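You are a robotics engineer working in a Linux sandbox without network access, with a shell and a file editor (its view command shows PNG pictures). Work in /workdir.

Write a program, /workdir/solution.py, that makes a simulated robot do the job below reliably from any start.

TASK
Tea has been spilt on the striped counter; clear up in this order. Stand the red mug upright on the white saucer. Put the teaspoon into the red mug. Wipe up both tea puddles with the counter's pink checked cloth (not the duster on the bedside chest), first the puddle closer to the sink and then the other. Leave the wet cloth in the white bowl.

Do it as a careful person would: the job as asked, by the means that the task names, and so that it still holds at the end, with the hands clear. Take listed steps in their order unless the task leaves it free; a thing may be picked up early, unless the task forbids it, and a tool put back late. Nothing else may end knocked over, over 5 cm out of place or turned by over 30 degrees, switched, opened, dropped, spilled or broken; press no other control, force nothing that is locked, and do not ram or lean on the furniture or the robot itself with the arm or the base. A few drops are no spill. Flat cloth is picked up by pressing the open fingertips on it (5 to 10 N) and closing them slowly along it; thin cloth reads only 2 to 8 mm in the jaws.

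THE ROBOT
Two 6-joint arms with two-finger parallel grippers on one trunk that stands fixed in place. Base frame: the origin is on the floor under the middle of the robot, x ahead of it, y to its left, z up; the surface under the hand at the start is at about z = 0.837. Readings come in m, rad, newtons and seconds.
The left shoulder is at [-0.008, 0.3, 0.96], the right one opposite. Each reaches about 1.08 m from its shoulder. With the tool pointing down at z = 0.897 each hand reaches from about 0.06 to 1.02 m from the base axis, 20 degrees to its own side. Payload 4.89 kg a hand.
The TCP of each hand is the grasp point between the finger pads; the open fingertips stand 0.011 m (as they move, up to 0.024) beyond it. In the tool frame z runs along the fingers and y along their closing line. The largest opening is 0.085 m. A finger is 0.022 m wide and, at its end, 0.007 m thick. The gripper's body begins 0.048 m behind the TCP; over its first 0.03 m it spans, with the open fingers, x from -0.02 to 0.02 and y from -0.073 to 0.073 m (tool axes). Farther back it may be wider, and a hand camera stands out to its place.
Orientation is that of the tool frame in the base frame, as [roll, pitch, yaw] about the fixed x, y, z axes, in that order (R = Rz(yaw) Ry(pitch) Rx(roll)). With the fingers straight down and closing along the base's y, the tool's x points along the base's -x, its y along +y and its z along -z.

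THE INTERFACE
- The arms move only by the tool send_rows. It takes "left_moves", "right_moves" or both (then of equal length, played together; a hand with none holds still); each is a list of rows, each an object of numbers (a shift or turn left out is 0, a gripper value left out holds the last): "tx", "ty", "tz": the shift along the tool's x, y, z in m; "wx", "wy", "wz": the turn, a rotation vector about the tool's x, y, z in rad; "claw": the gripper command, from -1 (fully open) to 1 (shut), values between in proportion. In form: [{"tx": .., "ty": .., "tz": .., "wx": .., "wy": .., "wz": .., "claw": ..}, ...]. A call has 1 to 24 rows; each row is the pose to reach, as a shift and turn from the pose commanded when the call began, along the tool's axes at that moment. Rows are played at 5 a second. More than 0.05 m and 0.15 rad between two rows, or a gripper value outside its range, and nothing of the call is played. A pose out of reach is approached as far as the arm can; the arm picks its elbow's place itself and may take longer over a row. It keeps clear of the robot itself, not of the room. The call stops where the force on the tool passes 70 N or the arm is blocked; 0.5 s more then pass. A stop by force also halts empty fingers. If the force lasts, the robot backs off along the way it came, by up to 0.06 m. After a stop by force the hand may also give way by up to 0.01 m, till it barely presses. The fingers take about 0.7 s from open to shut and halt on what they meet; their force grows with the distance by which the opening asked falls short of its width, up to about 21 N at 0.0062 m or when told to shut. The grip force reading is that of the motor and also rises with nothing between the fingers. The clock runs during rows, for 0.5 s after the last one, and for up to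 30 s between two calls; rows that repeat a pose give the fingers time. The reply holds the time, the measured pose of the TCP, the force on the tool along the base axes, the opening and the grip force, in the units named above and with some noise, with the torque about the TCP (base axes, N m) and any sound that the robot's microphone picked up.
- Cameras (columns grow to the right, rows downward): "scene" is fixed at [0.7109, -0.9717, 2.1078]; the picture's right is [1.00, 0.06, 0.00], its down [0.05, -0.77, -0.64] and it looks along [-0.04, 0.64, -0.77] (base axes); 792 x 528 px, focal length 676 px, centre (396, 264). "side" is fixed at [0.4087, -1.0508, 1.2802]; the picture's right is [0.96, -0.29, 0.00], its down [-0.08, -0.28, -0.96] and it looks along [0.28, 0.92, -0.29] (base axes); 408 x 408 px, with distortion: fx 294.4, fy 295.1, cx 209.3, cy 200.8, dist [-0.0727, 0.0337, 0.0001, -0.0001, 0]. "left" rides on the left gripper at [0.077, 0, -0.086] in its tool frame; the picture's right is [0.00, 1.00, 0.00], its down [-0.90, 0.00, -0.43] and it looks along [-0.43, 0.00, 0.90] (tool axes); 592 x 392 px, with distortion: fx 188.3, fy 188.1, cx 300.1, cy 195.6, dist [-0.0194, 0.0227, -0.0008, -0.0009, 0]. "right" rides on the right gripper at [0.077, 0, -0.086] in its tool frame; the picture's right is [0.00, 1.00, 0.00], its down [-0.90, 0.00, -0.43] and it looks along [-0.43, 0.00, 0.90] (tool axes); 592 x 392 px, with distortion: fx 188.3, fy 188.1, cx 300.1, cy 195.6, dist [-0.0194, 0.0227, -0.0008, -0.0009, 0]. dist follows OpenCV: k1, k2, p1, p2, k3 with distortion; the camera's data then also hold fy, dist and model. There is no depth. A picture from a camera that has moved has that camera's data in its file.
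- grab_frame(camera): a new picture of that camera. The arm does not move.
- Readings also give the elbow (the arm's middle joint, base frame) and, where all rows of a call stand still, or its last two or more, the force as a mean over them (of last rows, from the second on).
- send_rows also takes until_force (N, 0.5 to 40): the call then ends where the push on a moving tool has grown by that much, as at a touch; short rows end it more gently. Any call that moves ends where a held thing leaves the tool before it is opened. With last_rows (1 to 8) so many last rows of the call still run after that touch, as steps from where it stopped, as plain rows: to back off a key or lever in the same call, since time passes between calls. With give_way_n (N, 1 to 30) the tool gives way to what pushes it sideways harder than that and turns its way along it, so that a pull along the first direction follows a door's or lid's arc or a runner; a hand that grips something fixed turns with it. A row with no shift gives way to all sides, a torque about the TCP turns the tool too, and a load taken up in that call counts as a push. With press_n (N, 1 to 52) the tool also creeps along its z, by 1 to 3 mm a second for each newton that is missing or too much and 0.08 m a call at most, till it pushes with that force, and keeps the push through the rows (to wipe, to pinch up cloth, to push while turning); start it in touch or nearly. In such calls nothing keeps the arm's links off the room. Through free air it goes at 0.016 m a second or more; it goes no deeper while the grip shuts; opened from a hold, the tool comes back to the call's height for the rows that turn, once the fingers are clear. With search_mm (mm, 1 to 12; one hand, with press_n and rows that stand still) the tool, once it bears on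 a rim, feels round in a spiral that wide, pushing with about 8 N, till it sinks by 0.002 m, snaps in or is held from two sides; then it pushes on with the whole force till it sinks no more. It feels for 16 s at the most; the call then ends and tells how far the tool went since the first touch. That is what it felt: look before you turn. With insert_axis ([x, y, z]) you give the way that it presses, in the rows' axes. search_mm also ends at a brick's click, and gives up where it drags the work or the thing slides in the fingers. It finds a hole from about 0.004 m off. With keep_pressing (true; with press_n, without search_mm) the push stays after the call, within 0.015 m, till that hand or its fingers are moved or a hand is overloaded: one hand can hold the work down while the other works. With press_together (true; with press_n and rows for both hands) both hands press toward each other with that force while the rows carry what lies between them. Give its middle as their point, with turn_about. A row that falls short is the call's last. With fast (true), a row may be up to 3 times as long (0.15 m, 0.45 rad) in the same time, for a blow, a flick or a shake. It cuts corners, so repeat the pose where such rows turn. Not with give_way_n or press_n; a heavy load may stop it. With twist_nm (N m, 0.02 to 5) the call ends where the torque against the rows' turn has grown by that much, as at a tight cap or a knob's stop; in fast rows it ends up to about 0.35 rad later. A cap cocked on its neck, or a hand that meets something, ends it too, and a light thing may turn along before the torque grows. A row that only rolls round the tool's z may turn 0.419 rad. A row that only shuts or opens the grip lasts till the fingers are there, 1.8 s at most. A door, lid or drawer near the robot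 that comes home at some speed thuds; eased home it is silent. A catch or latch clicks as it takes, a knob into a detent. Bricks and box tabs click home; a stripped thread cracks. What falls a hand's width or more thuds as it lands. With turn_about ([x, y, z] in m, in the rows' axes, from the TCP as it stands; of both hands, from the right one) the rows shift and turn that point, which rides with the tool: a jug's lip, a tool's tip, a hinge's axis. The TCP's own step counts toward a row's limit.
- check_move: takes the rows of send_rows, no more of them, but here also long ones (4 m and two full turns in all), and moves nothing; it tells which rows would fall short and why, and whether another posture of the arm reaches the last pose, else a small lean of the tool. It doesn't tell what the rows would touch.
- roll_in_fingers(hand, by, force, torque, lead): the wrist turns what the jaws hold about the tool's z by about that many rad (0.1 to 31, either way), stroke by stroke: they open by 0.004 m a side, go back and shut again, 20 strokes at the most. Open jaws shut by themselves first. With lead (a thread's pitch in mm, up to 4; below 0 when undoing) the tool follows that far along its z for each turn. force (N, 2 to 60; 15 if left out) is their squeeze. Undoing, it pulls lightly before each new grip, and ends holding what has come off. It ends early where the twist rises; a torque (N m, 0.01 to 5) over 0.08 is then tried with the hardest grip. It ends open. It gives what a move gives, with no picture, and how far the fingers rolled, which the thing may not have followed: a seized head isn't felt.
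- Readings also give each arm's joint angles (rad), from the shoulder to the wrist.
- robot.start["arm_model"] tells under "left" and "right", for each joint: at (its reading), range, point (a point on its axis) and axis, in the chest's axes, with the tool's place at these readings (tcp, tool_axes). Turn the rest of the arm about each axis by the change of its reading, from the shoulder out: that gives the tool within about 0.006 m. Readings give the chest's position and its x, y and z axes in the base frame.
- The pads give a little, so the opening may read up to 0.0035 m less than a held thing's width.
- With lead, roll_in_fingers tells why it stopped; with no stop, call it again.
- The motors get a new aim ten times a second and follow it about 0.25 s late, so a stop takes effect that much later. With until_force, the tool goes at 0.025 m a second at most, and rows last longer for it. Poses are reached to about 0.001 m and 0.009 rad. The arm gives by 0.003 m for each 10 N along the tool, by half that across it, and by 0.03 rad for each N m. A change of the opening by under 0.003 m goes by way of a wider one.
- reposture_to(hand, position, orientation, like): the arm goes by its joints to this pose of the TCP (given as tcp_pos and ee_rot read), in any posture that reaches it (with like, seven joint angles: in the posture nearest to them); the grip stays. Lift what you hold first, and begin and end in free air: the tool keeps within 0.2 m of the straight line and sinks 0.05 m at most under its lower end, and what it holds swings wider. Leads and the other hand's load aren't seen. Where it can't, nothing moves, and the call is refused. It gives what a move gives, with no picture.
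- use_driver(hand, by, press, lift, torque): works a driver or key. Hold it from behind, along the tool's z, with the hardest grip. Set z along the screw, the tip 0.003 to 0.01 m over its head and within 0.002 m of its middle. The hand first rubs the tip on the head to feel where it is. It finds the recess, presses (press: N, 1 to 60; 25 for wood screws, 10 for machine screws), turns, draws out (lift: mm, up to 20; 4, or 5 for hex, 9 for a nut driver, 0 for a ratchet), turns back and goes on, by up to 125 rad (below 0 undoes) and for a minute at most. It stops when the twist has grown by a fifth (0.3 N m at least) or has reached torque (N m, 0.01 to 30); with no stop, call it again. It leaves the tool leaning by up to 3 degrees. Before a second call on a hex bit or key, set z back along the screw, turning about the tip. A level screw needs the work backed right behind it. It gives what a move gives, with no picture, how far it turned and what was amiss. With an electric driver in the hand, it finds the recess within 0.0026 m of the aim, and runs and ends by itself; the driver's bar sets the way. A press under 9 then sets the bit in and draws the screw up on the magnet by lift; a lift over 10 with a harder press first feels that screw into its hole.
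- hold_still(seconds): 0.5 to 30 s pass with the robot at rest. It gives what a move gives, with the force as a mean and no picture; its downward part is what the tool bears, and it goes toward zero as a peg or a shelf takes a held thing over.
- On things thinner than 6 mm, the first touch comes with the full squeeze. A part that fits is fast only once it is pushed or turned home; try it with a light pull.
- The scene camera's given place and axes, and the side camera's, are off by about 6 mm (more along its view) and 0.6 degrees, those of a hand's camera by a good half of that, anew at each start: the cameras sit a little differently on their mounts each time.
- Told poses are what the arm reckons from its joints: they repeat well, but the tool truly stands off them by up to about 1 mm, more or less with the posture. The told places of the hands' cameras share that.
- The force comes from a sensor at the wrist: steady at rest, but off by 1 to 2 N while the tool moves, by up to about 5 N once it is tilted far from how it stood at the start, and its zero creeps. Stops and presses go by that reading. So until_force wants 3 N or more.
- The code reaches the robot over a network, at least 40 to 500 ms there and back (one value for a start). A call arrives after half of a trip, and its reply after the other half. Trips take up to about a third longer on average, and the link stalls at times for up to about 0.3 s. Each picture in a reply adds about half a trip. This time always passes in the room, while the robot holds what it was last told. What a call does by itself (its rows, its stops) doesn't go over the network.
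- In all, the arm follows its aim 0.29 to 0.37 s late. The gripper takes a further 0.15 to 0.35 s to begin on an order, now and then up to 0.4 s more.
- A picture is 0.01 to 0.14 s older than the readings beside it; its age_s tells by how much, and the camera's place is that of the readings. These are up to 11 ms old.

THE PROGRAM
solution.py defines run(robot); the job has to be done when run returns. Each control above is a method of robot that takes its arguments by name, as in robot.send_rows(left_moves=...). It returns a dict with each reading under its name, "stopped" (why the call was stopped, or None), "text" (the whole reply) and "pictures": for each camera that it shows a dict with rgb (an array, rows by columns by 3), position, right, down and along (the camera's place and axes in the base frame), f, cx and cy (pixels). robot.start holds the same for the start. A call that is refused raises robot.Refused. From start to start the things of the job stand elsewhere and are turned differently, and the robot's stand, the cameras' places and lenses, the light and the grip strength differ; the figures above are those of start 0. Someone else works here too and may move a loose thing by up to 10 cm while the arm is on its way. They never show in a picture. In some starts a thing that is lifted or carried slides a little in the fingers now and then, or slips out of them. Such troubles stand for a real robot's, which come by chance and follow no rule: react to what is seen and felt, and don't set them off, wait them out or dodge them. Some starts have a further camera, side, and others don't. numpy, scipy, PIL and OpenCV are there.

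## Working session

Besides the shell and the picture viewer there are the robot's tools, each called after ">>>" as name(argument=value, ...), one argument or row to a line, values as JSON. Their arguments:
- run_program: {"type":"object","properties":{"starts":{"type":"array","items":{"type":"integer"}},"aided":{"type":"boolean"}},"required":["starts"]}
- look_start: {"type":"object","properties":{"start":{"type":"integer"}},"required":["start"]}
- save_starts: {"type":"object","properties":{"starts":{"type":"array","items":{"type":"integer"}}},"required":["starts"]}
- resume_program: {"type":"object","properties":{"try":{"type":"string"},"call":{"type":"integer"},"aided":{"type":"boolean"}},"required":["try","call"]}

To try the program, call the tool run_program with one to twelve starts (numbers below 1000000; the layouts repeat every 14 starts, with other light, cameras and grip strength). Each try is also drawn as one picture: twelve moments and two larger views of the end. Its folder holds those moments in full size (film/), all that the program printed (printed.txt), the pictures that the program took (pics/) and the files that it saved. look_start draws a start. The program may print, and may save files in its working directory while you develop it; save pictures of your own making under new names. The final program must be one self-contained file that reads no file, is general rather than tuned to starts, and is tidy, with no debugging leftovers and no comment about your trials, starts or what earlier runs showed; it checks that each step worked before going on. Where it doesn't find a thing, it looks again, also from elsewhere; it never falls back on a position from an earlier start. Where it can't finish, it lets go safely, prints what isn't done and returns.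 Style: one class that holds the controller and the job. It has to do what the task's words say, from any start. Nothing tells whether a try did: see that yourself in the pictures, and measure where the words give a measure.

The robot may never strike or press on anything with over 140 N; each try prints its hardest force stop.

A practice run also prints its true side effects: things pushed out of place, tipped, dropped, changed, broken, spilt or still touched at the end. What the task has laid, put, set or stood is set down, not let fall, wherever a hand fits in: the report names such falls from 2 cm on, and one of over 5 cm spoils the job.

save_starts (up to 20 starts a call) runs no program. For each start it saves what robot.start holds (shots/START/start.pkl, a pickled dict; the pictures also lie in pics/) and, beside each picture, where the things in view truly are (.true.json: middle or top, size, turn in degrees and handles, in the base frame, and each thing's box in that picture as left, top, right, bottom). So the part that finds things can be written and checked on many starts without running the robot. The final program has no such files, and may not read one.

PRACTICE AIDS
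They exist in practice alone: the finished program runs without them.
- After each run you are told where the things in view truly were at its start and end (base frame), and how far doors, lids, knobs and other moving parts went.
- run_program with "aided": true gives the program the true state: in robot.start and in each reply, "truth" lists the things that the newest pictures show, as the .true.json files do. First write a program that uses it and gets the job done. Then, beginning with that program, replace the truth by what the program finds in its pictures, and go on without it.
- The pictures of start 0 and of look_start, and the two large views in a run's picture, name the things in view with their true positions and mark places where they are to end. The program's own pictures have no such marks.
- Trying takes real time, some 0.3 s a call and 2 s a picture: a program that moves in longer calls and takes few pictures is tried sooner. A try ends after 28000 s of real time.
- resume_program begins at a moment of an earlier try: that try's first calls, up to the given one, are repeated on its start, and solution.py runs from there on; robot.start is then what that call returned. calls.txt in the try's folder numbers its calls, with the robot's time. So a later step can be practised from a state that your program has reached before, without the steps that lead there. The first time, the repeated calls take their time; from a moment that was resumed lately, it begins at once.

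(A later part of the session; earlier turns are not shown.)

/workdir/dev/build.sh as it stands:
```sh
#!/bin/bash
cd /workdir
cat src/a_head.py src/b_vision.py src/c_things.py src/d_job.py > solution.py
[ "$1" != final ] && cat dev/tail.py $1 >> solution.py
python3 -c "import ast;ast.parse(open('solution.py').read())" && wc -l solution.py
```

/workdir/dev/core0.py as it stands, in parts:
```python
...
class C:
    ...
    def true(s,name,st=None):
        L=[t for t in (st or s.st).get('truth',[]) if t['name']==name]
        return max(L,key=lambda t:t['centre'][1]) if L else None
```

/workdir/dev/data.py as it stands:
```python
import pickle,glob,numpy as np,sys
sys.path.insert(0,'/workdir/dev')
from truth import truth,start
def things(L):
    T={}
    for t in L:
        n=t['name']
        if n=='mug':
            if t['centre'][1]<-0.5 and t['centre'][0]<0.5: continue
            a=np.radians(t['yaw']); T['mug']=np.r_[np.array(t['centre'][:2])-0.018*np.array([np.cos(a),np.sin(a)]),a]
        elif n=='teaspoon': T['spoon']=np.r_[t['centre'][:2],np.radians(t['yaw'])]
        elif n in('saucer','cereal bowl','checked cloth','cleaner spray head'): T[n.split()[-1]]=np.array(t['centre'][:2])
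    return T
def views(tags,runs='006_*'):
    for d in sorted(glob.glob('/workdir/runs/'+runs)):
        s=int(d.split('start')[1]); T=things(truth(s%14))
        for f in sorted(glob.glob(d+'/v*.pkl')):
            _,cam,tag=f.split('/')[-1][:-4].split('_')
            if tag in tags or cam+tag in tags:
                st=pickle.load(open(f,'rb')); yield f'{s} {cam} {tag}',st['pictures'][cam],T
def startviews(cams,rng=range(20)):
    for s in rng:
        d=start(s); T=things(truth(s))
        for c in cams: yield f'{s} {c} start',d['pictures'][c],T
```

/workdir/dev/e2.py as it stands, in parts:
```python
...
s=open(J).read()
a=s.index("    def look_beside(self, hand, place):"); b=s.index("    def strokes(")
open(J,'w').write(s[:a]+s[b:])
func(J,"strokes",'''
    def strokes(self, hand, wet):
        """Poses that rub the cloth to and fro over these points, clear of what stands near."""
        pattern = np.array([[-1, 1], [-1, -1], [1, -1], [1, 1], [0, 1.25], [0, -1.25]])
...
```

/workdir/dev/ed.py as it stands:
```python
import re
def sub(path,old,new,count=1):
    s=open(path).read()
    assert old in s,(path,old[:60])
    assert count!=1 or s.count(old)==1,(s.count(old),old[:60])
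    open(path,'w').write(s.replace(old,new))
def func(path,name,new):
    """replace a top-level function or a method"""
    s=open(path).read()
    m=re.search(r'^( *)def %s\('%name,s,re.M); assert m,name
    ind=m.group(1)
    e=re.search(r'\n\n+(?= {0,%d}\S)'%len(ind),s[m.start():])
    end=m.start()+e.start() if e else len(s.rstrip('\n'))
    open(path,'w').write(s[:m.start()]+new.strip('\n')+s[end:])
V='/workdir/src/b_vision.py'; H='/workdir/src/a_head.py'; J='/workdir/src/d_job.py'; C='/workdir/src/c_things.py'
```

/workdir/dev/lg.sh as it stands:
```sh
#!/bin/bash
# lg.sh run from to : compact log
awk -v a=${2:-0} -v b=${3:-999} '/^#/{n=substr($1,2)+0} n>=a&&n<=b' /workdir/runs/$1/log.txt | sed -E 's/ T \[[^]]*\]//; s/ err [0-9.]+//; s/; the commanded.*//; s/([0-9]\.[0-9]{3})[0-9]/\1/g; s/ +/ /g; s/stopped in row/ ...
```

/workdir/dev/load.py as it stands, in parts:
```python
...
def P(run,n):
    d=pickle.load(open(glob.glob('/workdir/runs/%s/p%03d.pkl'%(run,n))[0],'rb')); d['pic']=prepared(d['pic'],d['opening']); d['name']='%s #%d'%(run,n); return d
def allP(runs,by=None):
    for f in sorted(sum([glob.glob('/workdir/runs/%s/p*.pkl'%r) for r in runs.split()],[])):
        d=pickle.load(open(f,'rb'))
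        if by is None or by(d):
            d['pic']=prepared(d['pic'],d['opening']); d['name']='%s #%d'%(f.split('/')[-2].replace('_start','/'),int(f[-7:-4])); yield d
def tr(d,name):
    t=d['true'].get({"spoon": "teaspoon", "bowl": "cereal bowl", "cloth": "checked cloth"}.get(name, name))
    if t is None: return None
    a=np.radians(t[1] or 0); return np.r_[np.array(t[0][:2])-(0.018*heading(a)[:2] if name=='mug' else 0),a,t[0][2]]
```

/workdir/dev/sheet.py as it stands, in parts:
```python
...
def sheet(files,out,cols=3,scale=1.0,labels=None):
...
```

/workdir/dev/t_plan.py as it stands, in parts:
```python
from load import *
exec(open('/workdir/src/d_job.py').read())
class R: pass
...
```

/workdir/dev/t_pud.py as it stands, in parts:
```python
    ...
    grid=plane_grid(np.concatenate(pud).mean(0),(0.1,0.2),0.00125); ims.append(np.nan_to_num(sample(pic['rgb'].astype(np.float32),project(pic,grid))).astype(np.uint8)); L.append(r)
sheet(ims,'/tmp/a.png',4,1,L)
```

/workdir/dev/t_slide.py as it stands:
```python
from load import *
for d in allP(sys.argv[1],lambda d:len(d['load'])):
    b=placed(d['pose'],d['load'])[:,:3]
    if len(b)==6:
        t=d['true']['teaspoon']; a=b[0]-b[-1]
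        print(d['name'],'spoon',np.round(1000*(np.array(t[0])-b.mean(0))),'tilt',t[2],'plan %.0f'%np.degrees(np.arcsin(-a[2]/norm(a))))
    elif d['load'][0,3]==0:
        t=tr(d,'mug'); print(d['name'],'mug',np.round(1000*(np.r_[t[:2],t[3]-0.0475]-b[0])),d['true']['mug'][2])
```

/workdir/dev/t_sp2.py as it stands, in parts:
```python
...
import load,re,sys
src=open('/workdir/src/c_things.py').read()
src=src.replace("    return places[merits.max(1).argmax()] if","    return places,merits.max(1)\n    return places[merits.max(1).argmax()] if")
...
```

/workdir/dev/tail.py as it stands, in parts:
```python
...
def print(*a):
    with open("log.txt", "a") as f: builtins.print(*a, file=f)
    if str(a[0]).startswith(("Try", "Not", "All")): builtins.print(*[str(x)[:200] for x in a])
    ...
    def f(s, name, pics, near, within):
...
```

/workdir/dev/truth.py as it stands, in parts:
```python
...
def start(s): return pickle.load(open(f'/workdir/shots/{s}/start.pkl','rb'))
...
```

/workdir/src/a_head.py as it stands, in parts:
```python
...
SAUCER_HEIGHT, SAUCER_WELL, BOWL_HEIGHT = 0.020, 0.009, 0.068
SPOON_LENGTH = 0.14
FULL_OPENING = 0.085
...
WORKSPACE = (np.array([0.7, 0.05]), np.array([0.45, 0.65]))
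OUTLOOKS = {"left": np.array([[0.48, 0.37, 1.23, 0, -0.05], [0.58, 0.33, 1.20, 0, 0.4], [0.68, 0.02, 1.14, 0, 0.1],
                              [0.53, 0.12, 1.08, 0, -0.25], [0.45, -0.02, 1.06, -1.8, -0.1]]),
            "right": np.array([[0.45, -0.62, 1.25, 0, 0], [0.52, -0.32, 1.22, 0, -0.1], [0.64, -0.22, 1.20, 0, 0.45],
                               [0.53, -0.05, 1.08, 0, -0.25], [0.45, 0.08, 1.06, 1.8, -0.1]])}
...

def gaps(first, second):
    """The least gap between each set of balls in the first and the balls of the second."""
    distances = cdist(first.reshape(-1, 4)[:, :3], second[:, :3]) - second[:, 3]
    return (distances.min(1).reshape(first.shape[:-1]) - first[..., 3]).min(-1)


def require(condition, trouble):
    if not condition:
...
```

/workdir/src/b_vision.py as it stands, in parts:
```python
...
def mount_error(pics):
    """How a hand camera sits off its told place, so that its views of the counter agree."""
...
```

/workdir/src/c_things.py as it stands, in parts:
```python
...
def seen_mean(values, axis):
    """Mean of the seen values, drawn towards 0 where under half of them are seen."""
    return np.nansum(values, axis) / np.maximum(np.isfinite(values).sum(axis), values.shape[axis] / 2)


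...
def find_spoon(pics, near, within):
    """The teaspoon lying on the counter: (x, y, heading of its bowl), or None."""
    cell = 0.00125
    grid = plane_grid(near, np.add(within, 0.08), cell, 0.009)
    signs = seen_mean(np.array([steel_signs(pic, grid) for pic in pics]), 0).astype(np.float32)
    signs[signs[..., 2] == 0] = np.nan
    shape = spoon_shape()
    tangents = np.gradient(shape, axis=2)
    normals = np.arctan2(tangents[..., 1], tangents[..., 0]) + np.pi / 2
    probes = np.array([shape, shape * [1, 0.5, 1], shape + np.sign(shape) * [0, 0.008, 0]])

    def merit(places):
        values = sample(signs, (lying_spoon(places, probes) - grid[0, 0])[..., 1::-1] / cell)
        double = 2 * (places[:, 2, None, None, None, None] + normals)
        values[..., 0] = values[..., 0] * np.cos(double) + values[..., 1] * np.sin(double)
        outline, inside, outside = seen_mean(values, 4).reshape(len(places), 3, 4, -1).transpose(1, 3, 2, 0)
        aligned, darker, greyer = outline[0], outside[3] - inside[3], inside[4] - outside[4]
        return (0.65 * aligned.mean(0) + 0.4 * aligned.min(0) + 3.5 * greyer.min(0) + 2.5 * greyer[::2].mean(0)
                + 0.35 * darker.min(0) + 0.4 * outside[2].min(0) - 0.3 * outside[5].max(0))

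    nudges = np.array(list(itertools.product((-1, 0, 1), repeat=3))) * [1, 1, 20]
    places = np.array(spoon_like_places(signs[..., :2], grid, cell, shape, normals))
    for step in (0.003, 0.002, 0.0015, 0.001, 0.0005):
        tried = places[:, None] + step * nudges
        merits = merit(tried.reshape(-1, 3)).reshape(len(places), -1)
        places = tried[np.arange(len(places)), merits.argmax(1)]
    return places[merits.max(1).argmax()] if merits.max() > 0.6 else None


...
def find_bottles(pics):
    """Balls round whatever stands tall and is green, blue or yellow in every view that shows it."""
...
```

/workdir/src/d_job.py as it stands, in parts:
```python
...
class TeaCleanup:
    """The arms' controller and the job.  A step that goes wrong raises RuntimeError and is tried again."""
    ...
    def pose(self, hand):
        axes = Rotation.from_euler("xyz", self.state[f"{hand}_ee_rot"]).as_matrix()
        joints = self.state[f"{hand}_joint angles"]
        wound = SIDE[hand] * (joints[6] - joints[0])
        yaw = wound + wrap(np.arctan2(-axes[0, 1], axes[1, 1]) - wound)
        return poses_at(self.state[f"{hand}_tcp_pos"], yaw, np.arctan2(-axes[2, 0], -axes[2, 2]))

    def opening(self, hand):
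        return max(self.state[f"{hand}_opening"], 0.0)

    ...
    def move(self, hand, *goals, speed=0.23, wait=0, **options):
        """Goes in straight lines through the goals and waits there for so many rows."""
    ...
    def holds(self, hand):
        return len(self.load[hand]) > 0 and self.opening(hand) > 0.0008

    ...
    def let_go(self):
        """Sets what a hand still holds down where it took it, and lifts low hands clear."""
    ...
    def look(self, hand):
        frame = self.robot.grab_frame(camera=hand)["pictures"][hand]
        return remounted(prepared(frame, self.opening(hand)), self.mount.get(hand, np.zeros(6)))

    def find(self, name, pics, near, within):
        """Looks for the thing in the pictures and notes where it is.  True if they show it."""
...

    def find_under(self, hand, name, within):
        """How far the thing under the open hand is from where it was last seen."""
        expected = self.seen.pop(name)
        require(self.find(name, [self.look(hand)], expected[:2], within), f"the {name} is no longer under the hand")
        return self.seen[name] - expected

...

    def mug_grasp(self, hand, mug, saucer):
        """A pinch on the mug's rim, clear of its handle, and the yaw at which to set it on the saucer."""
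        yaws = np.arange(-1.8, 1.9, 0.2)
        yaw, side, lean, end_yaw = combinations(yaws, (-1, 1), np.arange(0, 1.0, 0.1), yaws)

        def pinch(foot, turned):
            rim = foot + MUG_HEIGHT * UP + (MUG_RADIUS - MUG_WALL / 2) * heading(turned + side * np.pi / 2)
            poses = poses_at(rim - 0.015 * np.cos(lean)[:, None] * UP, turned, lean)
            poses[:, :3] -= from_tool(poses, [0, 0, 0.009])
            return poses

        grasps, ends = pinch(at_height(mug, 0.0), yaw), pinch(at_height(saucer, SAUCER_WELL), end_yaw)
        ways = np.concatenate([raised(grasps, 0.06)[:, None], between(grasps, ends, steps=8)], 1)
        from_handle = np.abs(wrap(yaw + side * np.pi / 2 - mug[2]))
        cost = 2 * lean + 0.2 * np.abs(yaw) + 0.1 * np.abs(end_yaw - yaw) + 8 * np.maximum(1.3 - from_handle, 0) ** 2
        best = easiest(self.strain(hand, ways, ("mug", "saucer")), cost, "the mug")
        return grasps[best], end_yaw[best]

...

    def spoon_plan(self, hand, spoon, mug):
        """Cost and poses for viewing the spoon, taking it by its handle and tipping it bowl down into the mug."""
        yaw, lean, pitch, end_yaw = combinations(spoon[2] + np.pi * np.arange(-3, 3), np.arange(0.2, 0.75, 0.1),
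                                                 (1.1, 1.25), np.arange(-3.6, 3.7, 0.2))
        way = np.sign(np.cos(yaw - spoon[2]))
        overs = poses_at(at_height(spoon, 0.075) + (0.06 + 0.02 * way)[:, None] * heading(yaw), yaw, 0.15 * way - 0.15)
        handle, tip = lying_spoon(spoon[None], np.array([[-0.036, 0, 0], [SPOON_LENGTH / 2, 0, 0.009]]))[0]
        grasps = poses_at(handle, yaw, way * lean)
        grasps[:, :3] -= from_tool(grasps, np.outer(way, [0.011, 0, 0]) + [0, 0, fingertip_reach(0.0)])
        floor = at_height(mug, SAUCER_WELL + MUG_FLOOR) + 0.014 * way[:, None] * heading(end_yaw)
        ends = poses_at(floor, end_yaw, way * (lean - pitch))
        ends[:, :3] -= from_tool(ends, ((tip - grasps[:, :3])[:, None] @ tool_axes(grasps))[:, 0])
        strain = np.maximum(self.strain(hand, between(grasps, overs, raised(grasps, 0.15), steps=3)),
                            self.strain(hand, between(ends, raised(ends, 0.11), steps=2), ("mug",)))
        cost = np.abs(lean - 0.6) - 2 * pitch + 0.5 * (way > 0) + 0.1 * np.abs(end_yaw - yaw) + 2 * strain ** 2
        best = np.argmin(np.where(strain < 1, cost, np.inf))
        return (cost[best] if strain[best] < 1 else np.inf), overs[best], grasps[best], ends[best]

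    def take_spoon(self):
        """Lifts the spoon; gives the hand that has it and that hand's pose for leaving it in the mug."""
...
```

```bash
cd /workdir; cat runs/011_start20/printed.txt | tail; tail -3 runs/011_start20/calls.txt; ls -l --time-style=full-iso runs/011_start20 | tail -8 | cut -c30-; dev/lg.sh 011_start20 22 30; for f in runs/011*/log.txt; do echo $(echo $f | cut -d/ -f2) $(grep -E "LEFT|SHARE|INBOWL" $f | cut -c1-14) '|' $(grep -E " take<" $f | sed -E 's/.* o //'); done
```

```text
24 45.7 s grab_frame
25 48.9 s send_rows
26 49.1 s grab_frame
444 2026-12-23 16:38:25.540622951 +0000 p018.pkl
444 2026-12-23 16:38:30.432385820 +0000 p020.pkl
444 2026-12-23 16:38:38.804523989 +0000 p022.pkl
365 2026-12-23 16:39:15.106257344 +0000 p024.pkl
365 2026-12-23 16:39:22.083075384 +0000 p026.pkl
096 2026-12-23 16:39:22.057639046 +0000 pics
  0 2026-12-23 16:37:28.588798616 +0000 printed.txt
301 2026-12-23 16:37:28.083973175 +0000 solution.py
#22 look right
 find saucer [ 0.472 -0.368] ERR [ 0. -0.1]
 find mug [ 0.828 -0.086 0.418 0. ] ERR [ 1.5 -0.1] -28 deg
 find spoon [ 0.532 -0.095 1.266] ERR [-0.5 -1. ] -1 deg
 find bowl [0.423 0.374] ERR [0. 0.1]
 find cloth (array([0.66 , 0.311]), 1912) ERR [-2. -1.8]
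 find sink [[0.69 0.185]
 [1.05 0.63 ]] 
 find puddles [(array([ 0.673, -0.179 ]), 636), (array([0.675, 0.019 ]), 599)] 
#23 45.5 r travel<view [ 0.467 -0.368 1.031 -0.003 0.044 ] F [-0.1, -0.3, -0.3] o 0.085 0.1 
#24 look right
 find saucer [ 0.472 -0.368] ERR [ 0.4 -0.5]
#25 48.9 r travel<view [ 0.766 -0.084 1.041 -0.000 0.448 ] F [-0.1, 0.1, -0.4] o 0.085 0.2 
#26 look right
 find mug [ 0.828 -0.086 0.907 0. ] ERR [ 1.3 -0.1] 0 deg
011_start13 SHARE 0.0 SHARE 0.073300 LEFT 0 609 LEFT 0 631 INBOWL 951 1.0 | 0.006 27.6 0.008 28.0 0.0084 27.9 0.0204 25.2
011_start14 SHARE 0.125662 LEFT 0 588 LEFT 0 622 INBOWL 897 1.0 | 0.0068 36.2 0.008 36.8 0.0188 36.4
011_start15 SHARE 0.190580 LEFT 0 593 LEFT 0 622 INBOWL 953 1.0 | 0.0059 30.7 0.0081 31.4 0.0195 30.3
011_start16 SHARE 0.092014 LEFT 2 604 LEFT 0 622 INBOWL 897 1.0 | 0.0065 27.1 0.0079 26.9 0.0199 25.0
011_start17 SHARE 0.0 SHARE 0.086061 LEFT 0 572 LEFT 0 612 INBOWL 899 1.0 | 0.0099 26.7 0.0 21.6 0.008 27.4 0.0201 24.5
011_start19 SHARE 0.159027 LEFT 0 580 LEFT 0 627 INBOWL 915 1.0 | 0.0064 42.7 0.008 42.9 0.0184 41.3
011_start20 |
011_start24 SHARE 0.068911 LEFT 0 607 LEFT 0 634 INBOWL 900 1.0 | 0.0075 40.8 0.0085 40.7 0.0189 38.0
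011_start4 SHARE 0.0 SHARE 0.202057 LEFT 0 579 LEFT 0 644 INBOWL 968 1.0 | 0.0072 27.1 0.0084 27.6 0.008 27.8 0.02 25.7
011_start7 SHARE 0.173112 LEFT 0 615 LEFT 0 625 INBOWL 937 1.0 | 0.0068 33.2 0.008 33.7 0.0192 31.1
011_start8 SHARE 0.080137 LEFT 0 577 LEFT 0 608 INBOWL 919 1.0 | 0.0084 22.5 0.008 22.8 0.0204 22.9
011_start9 SHARE 0.215777 LEFT 17 590 LEFT 12 590 LEFT 15 590 LEFT 6 590 LEFT 0 624 INBOWL 954 1.0 | 0.0061 33.7 0.008 33.8 0.0192 33.5
```

```bash
cd /workdir/dev && cat > t_mem.py <<'EOF'
from load import *
import tracemalloc
exec(open('/workdir/src/d_job.py').read())
print([(f.split('/')[-2][9:],len(pickle.load(open(f,'rb'))['bottles'])) for f in sorted(glob.glob('../runs/0[01][19]*/p026.pkl'))])
class R: pass
r=R(); r.start=start(0); j=TeaCleanup(r); j.pose=lambda h:OUTLOOKS[h][0]
d=P('011_start20',26); j.seen=d['seen']; j.bottles=d['bottles']
def m(name,f):
    tracemalloc.start(); t=time.process_time(); f(); print(name,'%.0f MB %.1f s'%(tracemalloc.get_traced_memory()[1]/1e6,time.process_time()-t)); tracemalloc.stop()
m('mug_grasp',lambda:j.mug_grasp('right',j.seen['mug'],j.seen['saucer']))
m('spoon_plan',lambda:j.spoon_plan('right',j.seen['spoon'],j.seen['saucer']))
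pics=[P('011_start20',n)['pic'] for n in (3,5,7,9,11,14,16,18,20,22)]
m('mount',lambda:mount_error(pics[:5])); m('bottles',lambda:find_bottles(pics[5:]))
for n in ("saucer", "mug", "spoon", "bowl", "cloth", "sink", "puddles"): m(n,lambda:j.find(n,pics,*WORKSPACE))
print(j.bottles.min(0),j.bottles.max(0))
EOF
python3 t_mem.py; free -m
```

```text
[('1', 103), ('10', 95), ('11', 94), ('12', 94), ('13', 105), ('4', 97), ('5', 102), ('6', 109), ('7', 97), ('8', 105), ('9', 106), ('13', 105), ('14', 114), ('15', 106), ('16', 91), ('17', 100), ('19', 105), ('20', 95), ('24', 108), ('4', 101), ('7', 99), ('8', 105), ('9', 103)]
mug_grasp 1194 MB 1.4 s
spoon_plan 404 MB 0.2 s
mount 29 MB 1.1 s
bottles 43 MB 0.2 s
saucer 19 MB 1.9 s
mug 18 MB 0.6 s
spoon 582 MB 4.8 s
bowl 19 MB 1.8 s
cloth 31 MB 0.2 s
sink 14 MB 0.3 s
puddles 21 MB 0.2 s
[ 0.35  -0.8    0.875  0.025] [ 0.55  -0.5    1.075  0.025]
               total        used        free      shared  buff/cache   available
Mem:            3984         357        3254          13         594        3627
Swap:              0           0           0
```

```bash
cd /workdir/dev && cat > e4.py <<'EOF'
from ed import *
func(H,"gaps",'''
def gaps(first, second):
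    """The least gap between each set of balls in the first and the balls of the second."""
    batches = np.array_split(first.reshape(-1, 4)[:, :3], 1 + first.size // 20000)
    distances = np.concatenate([(cdist(batch, second[:, :3]) - second[:, 3]).min(1) for batch in batches])
    return (distances.reshape(first.shape[:-1]) - first[..., 3]).min(-1)
''')
sub(C,'''    signs = seen_mean(np.array([steel_signs(pic, grid) for pic in pics]), 0).astype(np.float32)
''','''    signs, views = np.zeros((2,) + grid.shape[:2] + (6,), np.float32)
    for layers in (steel_signs(pic, grid) for pic in pics):
        signs += np.nan_to_num(layers)
        views += np.isfinite(layers)
    signs /= np.maximum(views, len(pics) / 2)
''')
sub(J,"np.array([[-0.036, 0, 0]","np.array([[-SPOON_NECK, 0, 0]")
sub(H,"SPOON_LENGTH = 0.14","SPOON_LENGTH, SPOON_NECK = 0.14, 0.012")
EOF
python3 e4.py; python3 t_mem.py | sed -n 2,9p; grep -h -A12 teaspoon ../shots/0/pics/*scene.true.json | tr -d ' \n' | cut -c1-300; python3 - <<'EOF'
import json,glob
for t in json.load(open(glob.glob('/workdir/shots/0/pics/*scene.true.json')[0])):
    if isinstance(t,dict) and t.get('name')=='teaspoon': print(t)
EOF
cat > lifts.py <<'EOF'
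def _run(s):
    global SPOON_NECK
    t = [t for t in s.robot.start["truth"] if t["name"] == "teaspoon"][0]
    c = [t for t in s.robot.start["truth"] if t["name"] == "saucer"][0]["centre"]
    s.seen["spoon"] = np.array([*t["centre"][:2], np.radians(t["yaw"])]); s.seen["mug"] = np.array([c[0], c[1], 0, 0.009])
    s.locate = lambda h, n: s.seen[n]
    take = s.take; keep = {}
    def tk(h, n, l): keep["s"] = s.seen[n]; take(h, n, l)
    s.take = tk; out = []; keep["s"] = s.seen["spoon"]
    for k in range(9):
        SPOON_NECK = (0.012, 0.036, 0.0)[k % 3]
        try:
            h, end = s.take_spoon(); p = s.pose(h); o = s.opening(h)
            s.move(h, p + [0.02, 0.03, 0, 0, 0], p, speed=0.03); s.look(h)
            out.append("%.3f:%s" % (SPOON_NECK, "ok%.1f" % (1000 * o) if s.holds(h) else "LOST"))
        except RuntimeError as e:
            out.append("%.3f:%s" % (SPOON_NECK, str(e)[10:24]))
        for _ in range(2):
            try: s.let_go()
            except RuntimeError: pass
        s.seen["spoon"] = keep["s"]
    print("All", " ".join(out))
TeaCleanup.run = _run
EOF
cd ..; dev/build.sh dev/lifts.py
```

```text
mug_grasp 59 MB 0.4 s
spoon_plan 22 MB 0.2 s
mount 29 MB 1.0 s
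bottles 43 MB 0.1 s
saucer 19 MB 1.8 s
mug 18 MB 0.7 s
spoon 329 MB 4.2 s
bowl 19 MB 1.8 s
{"time_s":0.0,"things":[{"name":"mug","centre":[0.958,-0.401,0.884],"size":[0.116,0.078,0.095],"yaw":109.0,"tilt":0,"foot_top_z":[0.837,0.932],"handles":[[0.941,-0.35,0.892]],"box":[530,413,580,481]},{"name":"saucer","centre":[0.513,-0.337,0.847],"size":[0.15,0.148,0.02],"yaw":176.0,"tilt":0,"foot_t
1134 solution.py
```

>>> run_program(
  starts=[1,2,4,10,13],
  aided=true,
)

```text
start 1: the program ran to its end; ended at 209 s after 133 calls; force stops 0; side effects: none; picture: runs/012_start1/film.png
truly, at the start (base frame, m): mug middle [0.888, -0.375, 0.884], turned -30.0 degrees; saucer middle [0.386, -0.202, 0.847], turned -175.0 degrees; teaspoon middle [0.436, 0.106, 0.844], turned -162.0 degrees; checked cloth middle [0.662, 0.363, 0.847], its own corners [[0.591, 0.313, 0.848], [0.587, 0.395, 0.842], [0.587, 0.397, 0.855], [0.584, 0.33, 0.852]], 19% lying open; cereal bowl middle [0.409, 0.402, 0.871], turned 105.0 degrees; cleaner spray trigger middle [0.47, -0.56, 1.014], turned to -0.0 degrees (shut 0.0, open 22.0); cleaner spray head middle [0.492, -0.568, 0.953], turned -20.0 degrees; sink plug middle [0.505, -0.465, 0.851], turned -90.0 degrees; sponge middle [0.39, -0.465, 0.853]; cleaner spray bottle middle [0.51, -0.575, 0.921], turned -20.0 degrees; nozzle cap middle [0.515, -0.675, 1.031], turned -110.0 degrees; mug middle [0.388, -0.567, 0.884], turned 70.0 degrees
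truly, at the end (base frame, m): mug middle [0.888, -0.375, 0.884], turned -30.0 degrees; saucer middle [0.386, -0.202, 0.847], turned -175.0 degrees; teaspoon middle [0.498, 0.045, 0.844], turned -150.0 degrees; checked cloth middle [0.662, 0.363, 0.847], its own corners [[0.591, 0.313, 0.848], [0.587, 0.395, 0.842], [0.587, 0.397, 0.855], [0.584, 0.33, 0.852]], 19% lying open; cereal bowl middle [0.409, 0.402, 0.871], turned 105.0 degrees; cleaner spray head middle [0.492, -0.568, 0.953], turned -20.0 degrees; nozzle cap middle [0.515, -0.675, 1.031], turned -110.0 degrees; cleaner spray trigger middle [0.47, -0.56, 1.014], turned to -0.0 degrees (shut 0.0, open 22.0); washing-up liquid middle [0.515, -0.675, 0.935], turned -110.0 degrees; cleaner spray bottle middle [0.51, -0.575, 0.921], turned -20.0 degrees; mug middle [0.388, -0.567, 0.884], turned 70.0 degrees; top counter drawer middle [0.537, -0.164, 0.685], slid to 0.0 (shut 0.0, open 0.38); tumbler middle [0.39, -0.682, 0.883], turned -90.0 degrees; sponge middle [0.39, -0.465, 0.853]; sink plug middle [0.505, -0.465, 0.851], turned -90.0 degrees
truly, parts that move: cleaner spray trigger turns from 0 (shut) to 22 (open) degrees: -0 at the start, -0 to -0 on the way, -0 at the end; top counter drawer slides from 0 (shut) to 380 (open) mm: 0 at the start, 0 to 0 on the way, 0 at the end; middle counter drawer slides from 0 (shut) to 380 (open) mm: 0 at the start, 0 to 0 on the way, 0 at the end
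All 0.012:ok6.7 0.036:ok8.0 0.000:ok6.0 0.012:ok6.7 0.036:ok8.0 0.000:ok6.0 0.012:did not come u 0.036:ok8.0 0.000:ok6.0

start 2: the program ran to its end; ended at 199 s after 134 calls; force stops 0; side effects: none; picture: runs/012_start2/film.png
truly, at the start (base frame, m): mug middle [0.818, -0.064, 0.884], turned -91.0 degrees; saucer middle [0.442, -0.17, 0.847], turned -176.0 degrees; teaspoon middle [0.515, 0.246, 0.844], turned 65.0 degrees; checked cloth middle [0.662, 0.413, 0.847], its own corners [[0.591, 0.363, 0.848], [0.587, 0.445, 0.842], [0.587, 0.447, 0.855], [0.584, 0.38, 0.852]], 19% lying open; cereal bowl middle [0.481, 0.43, 0.871], turned -165.0 degrees; cleaner spray trigger middle [0.47, -0.518, 1.014], turned to -0.0 degrees (shut 0.0, open 22.0); cleaner spray head middle [0.492, -0.526, 0.953], turned -20.0 degrees
truly, at the end (base frame, m): mug middle [0.818, -0.064, 0.884], turned -91.0 degrees; saucer middle [0.442, -0.17, 0.847], turned -176.0 degrees; teaspoon middle [0.391, 0.248, 0.844], turned 115.0 degrees; checked cloth middle [0.662, 0.413, 0.847], its own corners [[0.591, 0.363, 0.848], [0.587, 0.445, 0.842], [0.587, 0.447, 0.855], [0.584, 0.38, 0.852]], 19% lying open; cereal bowl middle [0.481, 0.43, 0.871], turned -165.0 degrees; nozzle cap middle [0.515, -0.632, 1.031], turned -110.0 degrees; cleaner spray head middle [0.492, -0.526, 0.953], turned -20.0 degrees; cleaner spray trigger middle [0.47, -0.518, 1.014], turned to -0.0 degrees (shut 0.0, open 22.0); washing-up liquid middle [0.515, -0.632, 0.935], turned -110.0 degrees; cleaner spray bottle middle [0.51, -0.532, 0.921], turned -20.0 degrees; tumbler middle [0.39, -0.639, 0.883], turned -90.0 degrees; mug middle [0.388, -0.524, 0.884], turned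 70.0 degrees; sponge middle [0.39, -0.422, 0.853]
truly, parts that move: cleaner spray trigger turns from 0 (shut) to 22 (open) degrees: -0 at the start, -0 to -0 on the way, -0 at the end; top counter drawer slides from 0 (shut) to 380 (open) mm: 0 at the start, 0 to 0 on the way, 0 at the end; right sink cupboard door turns from 0 (shut) to 100 (open) degrees: 0 at the start, 0 to 0 on the way, 0 at the end
All 0.012:ok6.8 0.036: row 3 (left h 0.000:ok6.5 0.012:did not come u 0.036:ok8.5 0.000:ok6.5 0.012:ok7.2 0.036:ok2.3 0.000:ok6.5

start 4: the program ran to its end; ended at 187 s after 112 calls; force stops 0; side effects: none; picture: runs/012_start4/film.png
truly, at the start (base frame, m): mug middle [0.982, -0.269, 0.884], turned 77.0 degrees; saucer middle [0.452, -0.204, 0.847], turned -10.0 degrees; teaspoon middle [0.339, 0.049, 0.844], turned 149.0 degrees; checked cloth middle [0.612, 0.313, 0.847], its own corners [[0.541, 0.263, 0.848], [0.537, 0.345, 0.842], [0.537, 0.347, 0.855], [0.534, 0.28, 0.852]], 19% lying open; cereal bowl middle [0.346, 0.319, 0.871], turned -154.0 degrees; cleaner spray head middle [0.442, -0.593, 0.953], turned -20.0 degrees; cleaner spray trigger middle [0.42, -0.585, 1.014], turned to -0.0 degrees (shut 0.0, open 22.0); sink plug middle [0.455, -0.489, 0.851], turned -90.0 degrees; cleaner spray bottle middle [0.46, -0.599, 0.921], turned -20.0 degrees; sponge middle [0.34, -0.489, 0.853]; nozzle cap middle [0.465, -0.699, 1.031], turned -110.0 degrees
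truly, at the end (base frame, m): mug middle [0.982, -0.269, 0.884], turned 77.0 degrees; saucer middle [0.452, -0.204, 0.847], turned -10.0 degrees; teaspoon middle [0.341, 0.052, 0.844], turned 151.0 degrees; checked cloth middle [0.612, 0.313, 0.847], its own corners [[0.541, 0.263, 0.848], [0.537, 0.345, 0.842], [0.537, 0.347, 0.855], [0.534, 0.28, 0.852]], 19% lying open; cereal bowl middle [0.346, 0.319, 0.871], turned -154.0 degrees; cleaner spray head middle [0.442, -0.593, 0.953], turned -20.0 degrees; nozzle cap middle [0.465, -0.699, 1.031], turned -110.0 degrees; cleaner spray trigger middle [0.42, -0.585, 1.014], turned to -0.0 degrees (shut 0.0, open 22.0); washing-up liquid middle [0.465, -0.699, 0.935], turned -110.0 degrees; cleaner spray bottle middle [0.46, -0.599, 0.921], turned -20.0 degrees; mug middle [0.338, -0.592, 0.884], turned 70.0 degrees; top counter drawer middle [0.487, -0.214, 0.685], slid to 0.0 (shut 0.0, open 0.38); tumbler middle [0.34, -0.706, 0.883], turned -90.0 degrees; sink plug middle [0.455, -0.489, 0.851], turned -90.0 degrees; sponge middle [0.34, -0.489, 0.853]
truly, parts that move: cleaner spray trigger turns from 0 (shut) to 22 (open) degrees: -0 at the start, -0 to -0 on the way, -0 at the end; top counter drawer slides from 0 (shut) to 380 (open) mm: 0 at the start, 0 to 0 on the way, 0 at the end
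All 0.012:ok6.8 0.036:ok8.0 0.000:ok6.0 0.012:ok6.8 0.036:ok8.0 0.000:is no longer u 0.012:is no longer u 0.036:is no longer u 0.000:is no longer u

start 10: the program ran to its end; ended at 240 s after 133 calls; force stops 0; side effects: none; picture: runs/012_start10/film.png
truly, at the start (base frame, m): mug middle [0.987, -0.377, 0.884], turned 34.0 degrees; saucer middle [0.474, -0.293, 0.847], turned -24.0 degrees; teaspoon middle [0.39, 0.007, 0.844], turned -51.0 degrees; checked cloth middle [0.662, 0.363, 0.847], its own corners [[0.591, 0.313, 0.848], [0.587, 0.395, 0.842], [0.587, 0.397, 0.855], [0.584, 0.33, 0.852]], 19% lying open; cereal bowl middle [0.434, 0.286, 0.871], turned 145.0 degrees; cleaner spray head middle [0.492, -0.606, 0.953], turned -20.0 degrees; cleaner spray trigger middle [0.47, -0.598, 1.014], turned to -0.0 degrees (shut 0.0, open 22.0); sink plug middle [0.505, -0.502, 0.851], turned -90.0 degrees; sponge middle [0.39, -0.502, 0.853]; cleaner spray bottle middle [0.51, -0.612, 0.921], turned -20.0 degrees
truly, at the end (base frame, m): mug middle [0.987, -0.377, 0.884], turned 34.0 degrees; saucer middle [0.474, -0.293, 0.847], turned -24.0 degrees; teaspoon middle [0.402, -0.072, 0.844], turned -60.0 degrees; checked cloth middle [0.662, 0.363, 0.847], its own corners [[0.591, 0.313, 0.848], [0.587, 0.395, 0.842], [0.587, 0.397, 0.855], [0.584, 0.33, 0.852]], 19% lying open; cereal bowl middle [0.434, 0.286, 0.871], turned 145.0 degrees; top counter drawer middle [0.537, -0.164, 0.685], slid to 0.0 (shut 0.0, open 0.38)
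truly, parts that move: cleaner spray trigger turns from 0 (shut) to 22 (open) degrees: -0 at the start, -0 to -0 on the way, -0 at the end; top counter drawer slides from 0 (shut) to 380 (open) mm: 0 at the start, 0 to 0 on the way, 0 at the end; middle counter drawer slides from 0 (shut) to 380 (open) mm: 0 at the start, 0 to 0 on the way, 0 at the end
All 0.012:ok6.4 0.036:ok8.0 0.000:ok6.0 0.012:ok6.8 0.036:ok8.0 0.000:ok6.0 0.012:ok6.8 0.036:s have no firm 0.000:ok6.0

start 13: the program ran to its end; ended at 217 s after 141 calls; force stops 0; side effects: none; picture: runs/012_start13/film.png
truly, at the start (base frame, m): mug middle [0.689, -0.283, 0.884], turned -105.0 degrees; saucer middle [0.489, -0.235, 0.847], turned 155.0 degrees; teaspoon middle [0.464, -0.022, 0.844], turned 0.0 degrees; checked cloth middle [0.662, 0.413, 0.847], its own corners [[0.591, 0.363, 0.848], [0.587, 0.445, 0.842], [0.587, 0.447, 0.855], [0.584, 0.38, 0.852]], 19% lying open; cereal bowl middle [0.447, 0.384, 0.871], turned 65.0 degrees; cleaner spray trigger middle [0.494, -0.57, 1.014], turned to -0.0 degrees (shut 0.0, open 22.0); cleaner spray head middle [0.516, -0.578, 0.953], turned -20.0 degrees; sink plug middle [0.529, -0.475, 0.851], turned -90.0 degrees; sponge middle [0.414, -0.475, 0.853]
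truly, at the end (base frame, m): mug middle [0.689, -0.283, 0.884], turned -105.0 degrees; saucer middle [0.489, -0.235, 0.847], turned 155.0 degrees; teaspoon middle [0.502, 0.055, 0.844], turned 12.0 degrees; checked cloth middle [0.662, 0.413, 0.847], its own corners [[0.591, 0.363, 0.848], [0.587, 0.445, 0.842], [0.587, 0.447, 0.855], [0.584, 0.38, 0.852]], 19% lying open; cereal bowl middle [0.447, 0.384, 0.871], turned 65.0 degrees; top counter drawer middle [0.537, -0.114, 0.685], slid to 0.0 (shut 0.0, open 0.38)
truly, parts that move: cleaner spray trigger turns from 0 (shut) to 22 (open) degrees: -0 at the start, -0 to -0 on the way, -0 at the end; top counter drawer slides from 0 (shut) to 380 (open) mm: 0 at the start, 0 to 0 on the way, 0 at the end; middle counter drawer slides from 0 (shut) to 380 (open) mm: 0 at the start, 0 to 0 on the way, 0 at the end
All 0.012:ok6.8 0.036:ok8.0 0.000:ok6.0 0.012:ok6.8 0.036:ok8.0 0.000:ok6.0 0.012:ok6.8 0.036:ok8.0 0.000:ok6.0
```

```bash
cd /workdir/dev; python3 t_slide.py '012*' | sed -E 's/spoon //; s/ plan.*//; s/ +/ /g' | paste - - - ; for r in 1 2 4 13; do echo $r $(grep "TRUE teasp" ../runs/012_start$r/log.txt | awk '$5+0<0.85{print $3,$4,$6,$7";"}'); done; cat > t_x.py <<'EOF'
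from load import *
ds=list(allP('012_start4',lambda d:d['by'][0]=='find_under'))
import re
src=open('/workdir/src/c_things.py').read().replace('return places[merits.max(1).argmax()] if merits.max() > 0.6 else None','return places[merits.max(1).argmax()],merits.max()'); exec(src)
for d in ds: print(d['name'],find_spoon([d['pic']],tr(d,'spoon')[:2],0.11),tr(d,'spoon'))
sheet([d['pic']['rgb'] for d in ds[4:6]],'/tmp/a.png',2,1,[d['name'] for d in ds[4:6]])
EOF
python3 t_x.py
```

```text
012/1 #10 [ 0. -0. -1.] tilt 0	012/1 #27 [ 2. -0. -2.] tilt 18	012/1 #42 [ 3. 0. -2.] tilt 19
012/1 #57 [ 3. 0. -2.] tilt 18	012/1 #72 [ 2. 1. -2.] tilt 18	012/1 #87 [ 0. 1. -2.] tilt 18
012/1 #112 [ 1. 2. -1.] tilt 14	012/1 #127 [ 1. 0. -2.] tilt 13	012/10 #10 [-2. 3. -1.] tilt 1
012/10 #25 [-3. 1. -2.] tilt 2	012/10 #40 [-1. 3. -2.] tilt 5	012/10 #55 [-2. 2. -2.] tilt 2
012/10 #70 [-3. 2. -1.] tilt 4	012/10 #85 [-1. 2. -2.] tilt 3	012/10 #100 [-1. 2. -2.] tilt 2
012/10 #127 [-3. 2. -1.] tilt 16	012/13 #11 [-1. 1. -2.] tilt 1	012/13 #30 [-2. 1. -2.] tilt 4
012/13 #45 [-1. 1. -1.] tilt 19	012/13 #60 [-0. 1. -2.] tilt 18	012/13 #75 [-5. 2. -2.] tilt 19
012/13 #90 [-3. 0. -1.] tilt 18	012/13 #105 [-1. 2. -2.] tilt 21	012/13 #120 [-4. -0. -2.] tilt 18
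012/13 #135 [-4. 1. -2.] tilt 19	012/2 #10 [ 2. 3. -2.] tilt 1	012/2 #42 [-0. 2. -1.] tilt 11
012/2 #66 [-1. 2. -2.] tilt 19	012/2 #81 [-1. 8. -2.] tilt 16	012/2 #96 [-2. 10. -2.] tilt 19
012/2 #111 [-3. 4. 0.] tilt 89	012/2 #128 [-0. 2. -1.] tilt 0	012/4 #10 [-1. -1. -2.] tilt 2
012/4 #29 [ 2. -3. -1.] tilt 0	012/4 #44 [ 1. -3. -2.] tilt 19	012/4 #59 [ 0. -2. -2.] tilt 18
012/4 #74 [ 0. -3. -2.] tilt 17		
1 [0.436, 0.106, -162.0 0; [0.494, 0.044, -153.0 18; [0.493, 0.045, -152.0 18; [0.493, 0.046, -149.0 18; [0.493, 0.047, -149.0 18; [0.491, 0.048, -147.0 18; [0.491, 0.049, -145.0 18; [0.495, 0.049, -144.0 13; [0.497, 0.047, -146.0 13;
2 [0.515, 0.246, 65.0 0; [0.438, 0.262, 86.0 18; [0.426, 0.265, 88.0 18; [0.405, 0.263, 96.0 13; [0.404, 0.263, 92.0 13; [0.412, 0.255, 96.0 18; [0.41, 0.255, 95.0 18; [0.411, 0.255, 98.0 18; [0.41, 0.255, 101.0 18; [0.392, 0.249, 114.0 5;
4 [0.339, 0.049, 149.0 0; [0.339, 0.049, 149.0 0; [0.339, 0.049, 149.0 0; [0.34, 0.05, 147.0 18; [0.34, 0.051, 151.0 18; [0.341, 0.052, 151.0 18;
13 [0.464, -0.022, 0.0 0; [0.49, 0.041, 6.0 17; [0.499, 0.066, 5.0 5; [0.499, 0.062, 8.0 18; [0.501, 0.06, 9.0 18; [0.5, 0.061, 12.0 18; [0.5, 0.061, 8.0 18; [0.5, 0.058, 13.0 18; [0.501, 0.057, 11.0 18; [0.502, 0.056, 13.0 18;
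012/4 #3 (array([0.34 , 0.051, 2.608]), np.float64(0.7635921550542117)) [0.339 0.049 2.601 0.844]
012/4 #18 (array([0.342, 0.056, 2.618]), np.float64(0.5715491881221533)) [0.339 0.049 2.601 0.844]
012/4 #20 (array([0.334, 0.053, 2.598]), np.float64(0.820390843320638)) [0.339 0.049 2.601 0.844]
012/4 #22 (array([0.34 , 0.051, 2.628]), np.float64(0.6463852396607399)) [0.339 0.049 2.601 0.844]
012/4 #37 (array([0.338, 0.052, 2.598]), np.float64(0.840788006428629)) [0.339 0.049 2.601 0.844]
012/4 #52 (array([0.34 , 0.053, 2.568]), np.float64(0.7237931661307814)) [0.34  0.05  2.566 0.844]
012/4 #67 (array([0.339, 0.056, 2.586]), np.float64(0.7124552677944302)) [0.34  0.051 2.635 0.844]
012/4 #82 (array([0.226, 0.124, 4.491]), np.float64(0.671017625151823)) [0.341 0.052 2.635 0.844]
012/4 #84 (array([0.335, 0.056, 2.618]), np.float64(0.8767298273742199)) [0.341 0.052 2.635 0.844]
012/4 #86 (array([0.342, 0.055, 2.658]), np.float64(0.6012441971525551)) [0.341 0.052 2.635 0.844]
012/4 #90 (array([0.226, 0.128, 4.491]), np.float64(0.6921480073524934)) [0.341 0.052 2.635 0.844]
012/4 #92 (array([0.335, 0.056, 2.618]), np.float64(0.9043685557693243)) [0.341 0.052 2.635 0.844]
012/4 #94 (array([0.342, 0.055, 2.556]), np.float64(0.4642416466400028)) [0.341 0.052 2.635 0.844]
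012/4 #98 (array([0.226, 0.124, 4.491]), np.float64(0.6992455130103319)) [0.341 0.052 2.635 0.844]
012/4 #100 (array([0.335, 0.056, 2.618]), np.float64(0.8801162092015147)) [0.341 0.052 2.635 0.844]
012/4 #102 (array([0.342, 0.058, 2.708]), np.float64(0.576521390490234)) [0.341 0.052 2.635 0.844]
012/4 #106 (array([0.225, 0.121, 4.491]), np.float64(0.6176471976024444)) [0.341 0.052 2.635 0.844]
012/4 #108 (array([0.335, 0.056, 2.618]), np.float64(0.8623089132644235)) [0.341 0.052 2.635 0.844]
012/4 #110 (array([0.339, 0.052, 2.556]), np.float64(0.39899659305810925)) [0.341 0.052 2.635 0.844]
```

View /tmp/a.png

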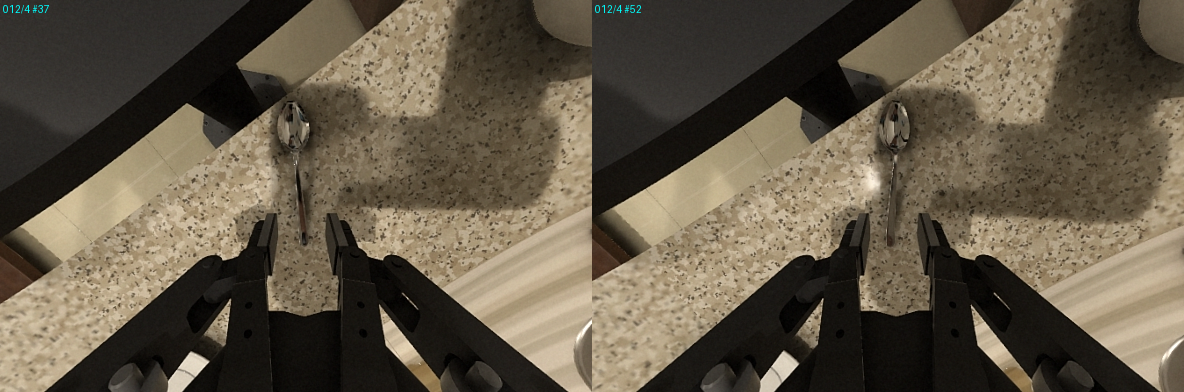

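```bash
cd /workdir/dev; cat > t_x.py <<'EOF'
from load import *
ds=[P('012_start4',n) for n in (82,84,94,110)]
for d in ds: print(d['name'],d['hand'],d['pose'])
sheet([d['pic']['rgb'][:280] for d in ds],'/tmp/a.png',2,1,[d['name'] for d in ds])
EOF
python3 t_x.py; cat t_sp2.py
```

```text
012_start4 #82 left [ 0.377  0.038  0.912 -0.447 -0.302]
012_start4 #84 left [ 0.236  0.167  0.911  1.346 -0.307]
012_start4 #94 left [ 0.369  0.036  0.912 -0.522 -0.302]
012_start4 #110 left [ 0.37   0.036  0.912 -0.528 -0.305]
from load import *
import load,re,sys
src=open('/workdir/src/c_things.py').read()
src=src.replace("    return places[merits.max(1).argmax()] if","    return places,merits.max(1)\n    return places[merits.max(1).argmax()] if")
exec(src)
def crop(pic,pl):
    a,b=np.meshgrid(np.arange(-0.09,0.09,0.0006),np.arange(-0.035,0.035,0.0006))
    pts=lying_spoon(pl[None],np.stack([a,b,0*a+0.009],-1))[0]
    return np.uint8(np.clip(np.exp(np.nan_to_num(sample(pic['tone'],project(pic,pts)),nan=-9))*190,0,255))
rows=[]
def add(name,pics,t,near,within):
    pl,m=find_spoon(pics,near,within)
    vis=np.max([np.isfinite(sample(p['tone'],project(p,lying_spoon(t[None,:3],spoon_shape())))).mean() for p in pics])
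    d=norm(pl[:,:2]-t[:2]); ok=d<0.07
    k=np.where(ok,m,-9).argmax(); j=np.where(~ok,m,-9).argmax()
    rows.append(dict(name=name,t=m[k] if vis>0.7 else 9,f=m[j],d=d[k]*1000,a=np.degrees(wrap(pl[k,2]-t[2])),tc=crop(pics[-1],pl[k]),fc=crop(pics[-1],pl[j]),fp=pl[j]))
for run in sorted(sum([glob.glob('/workdir/runs/'+a) for a in sys.argv[1:]],[])):
    D=list(allP(run.split('/')[-1])); mount=D[-1]['mount']
    for d in D:
        if d['hand'] not in d['mount']: d['pic']=remounted(d['pic'],mount[d['hand']])
        t=tr(d,'spoon')
        if t is not None and t[3]<0.85 and len(d['load'])==0 and norm(at_height(t,0)-d['pic']['position'])<0.3: add(d['name'],[d['pic']],t,t[:2],0.14)
    t0=time.time(); add(D[9]['name']+' pooled',[d['pic'] for d in D[:10]],tr(D[9],'spoon'),*WORKSPACE); t0=time.time()-t0
print('pooled',*['%.2f/%.2f'%(r['t'],r['f']) for r in rows if 'pooled' in r['name']],t0)
print('true',np.sort([r['t'] for r in rows])[:14]); print('false',np.sort([r['f'] for r in rows])[-14:])
print([(r['name'],round(r['d']),round(r['a']),round(float(r['t']),2)) for r in rows if r['t']<9 and (r['d']>5 or abs(r['a'])>5)])
A=sorted(rows,key=lambda r:r['t'])[:5];B=sorted(rows,key=lambda r:-r['f'])[:5]; print([(r['name'],r['fp']) for r in B])
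sheet([r['tc'] for r in A]+[r['fc'] for r in B],'a.png',5,labels=['%.2f %s'%(r['t'],r['name']) for r in A]+['F %.2f %s'%(r['f'],r['name']) for r in B])
```

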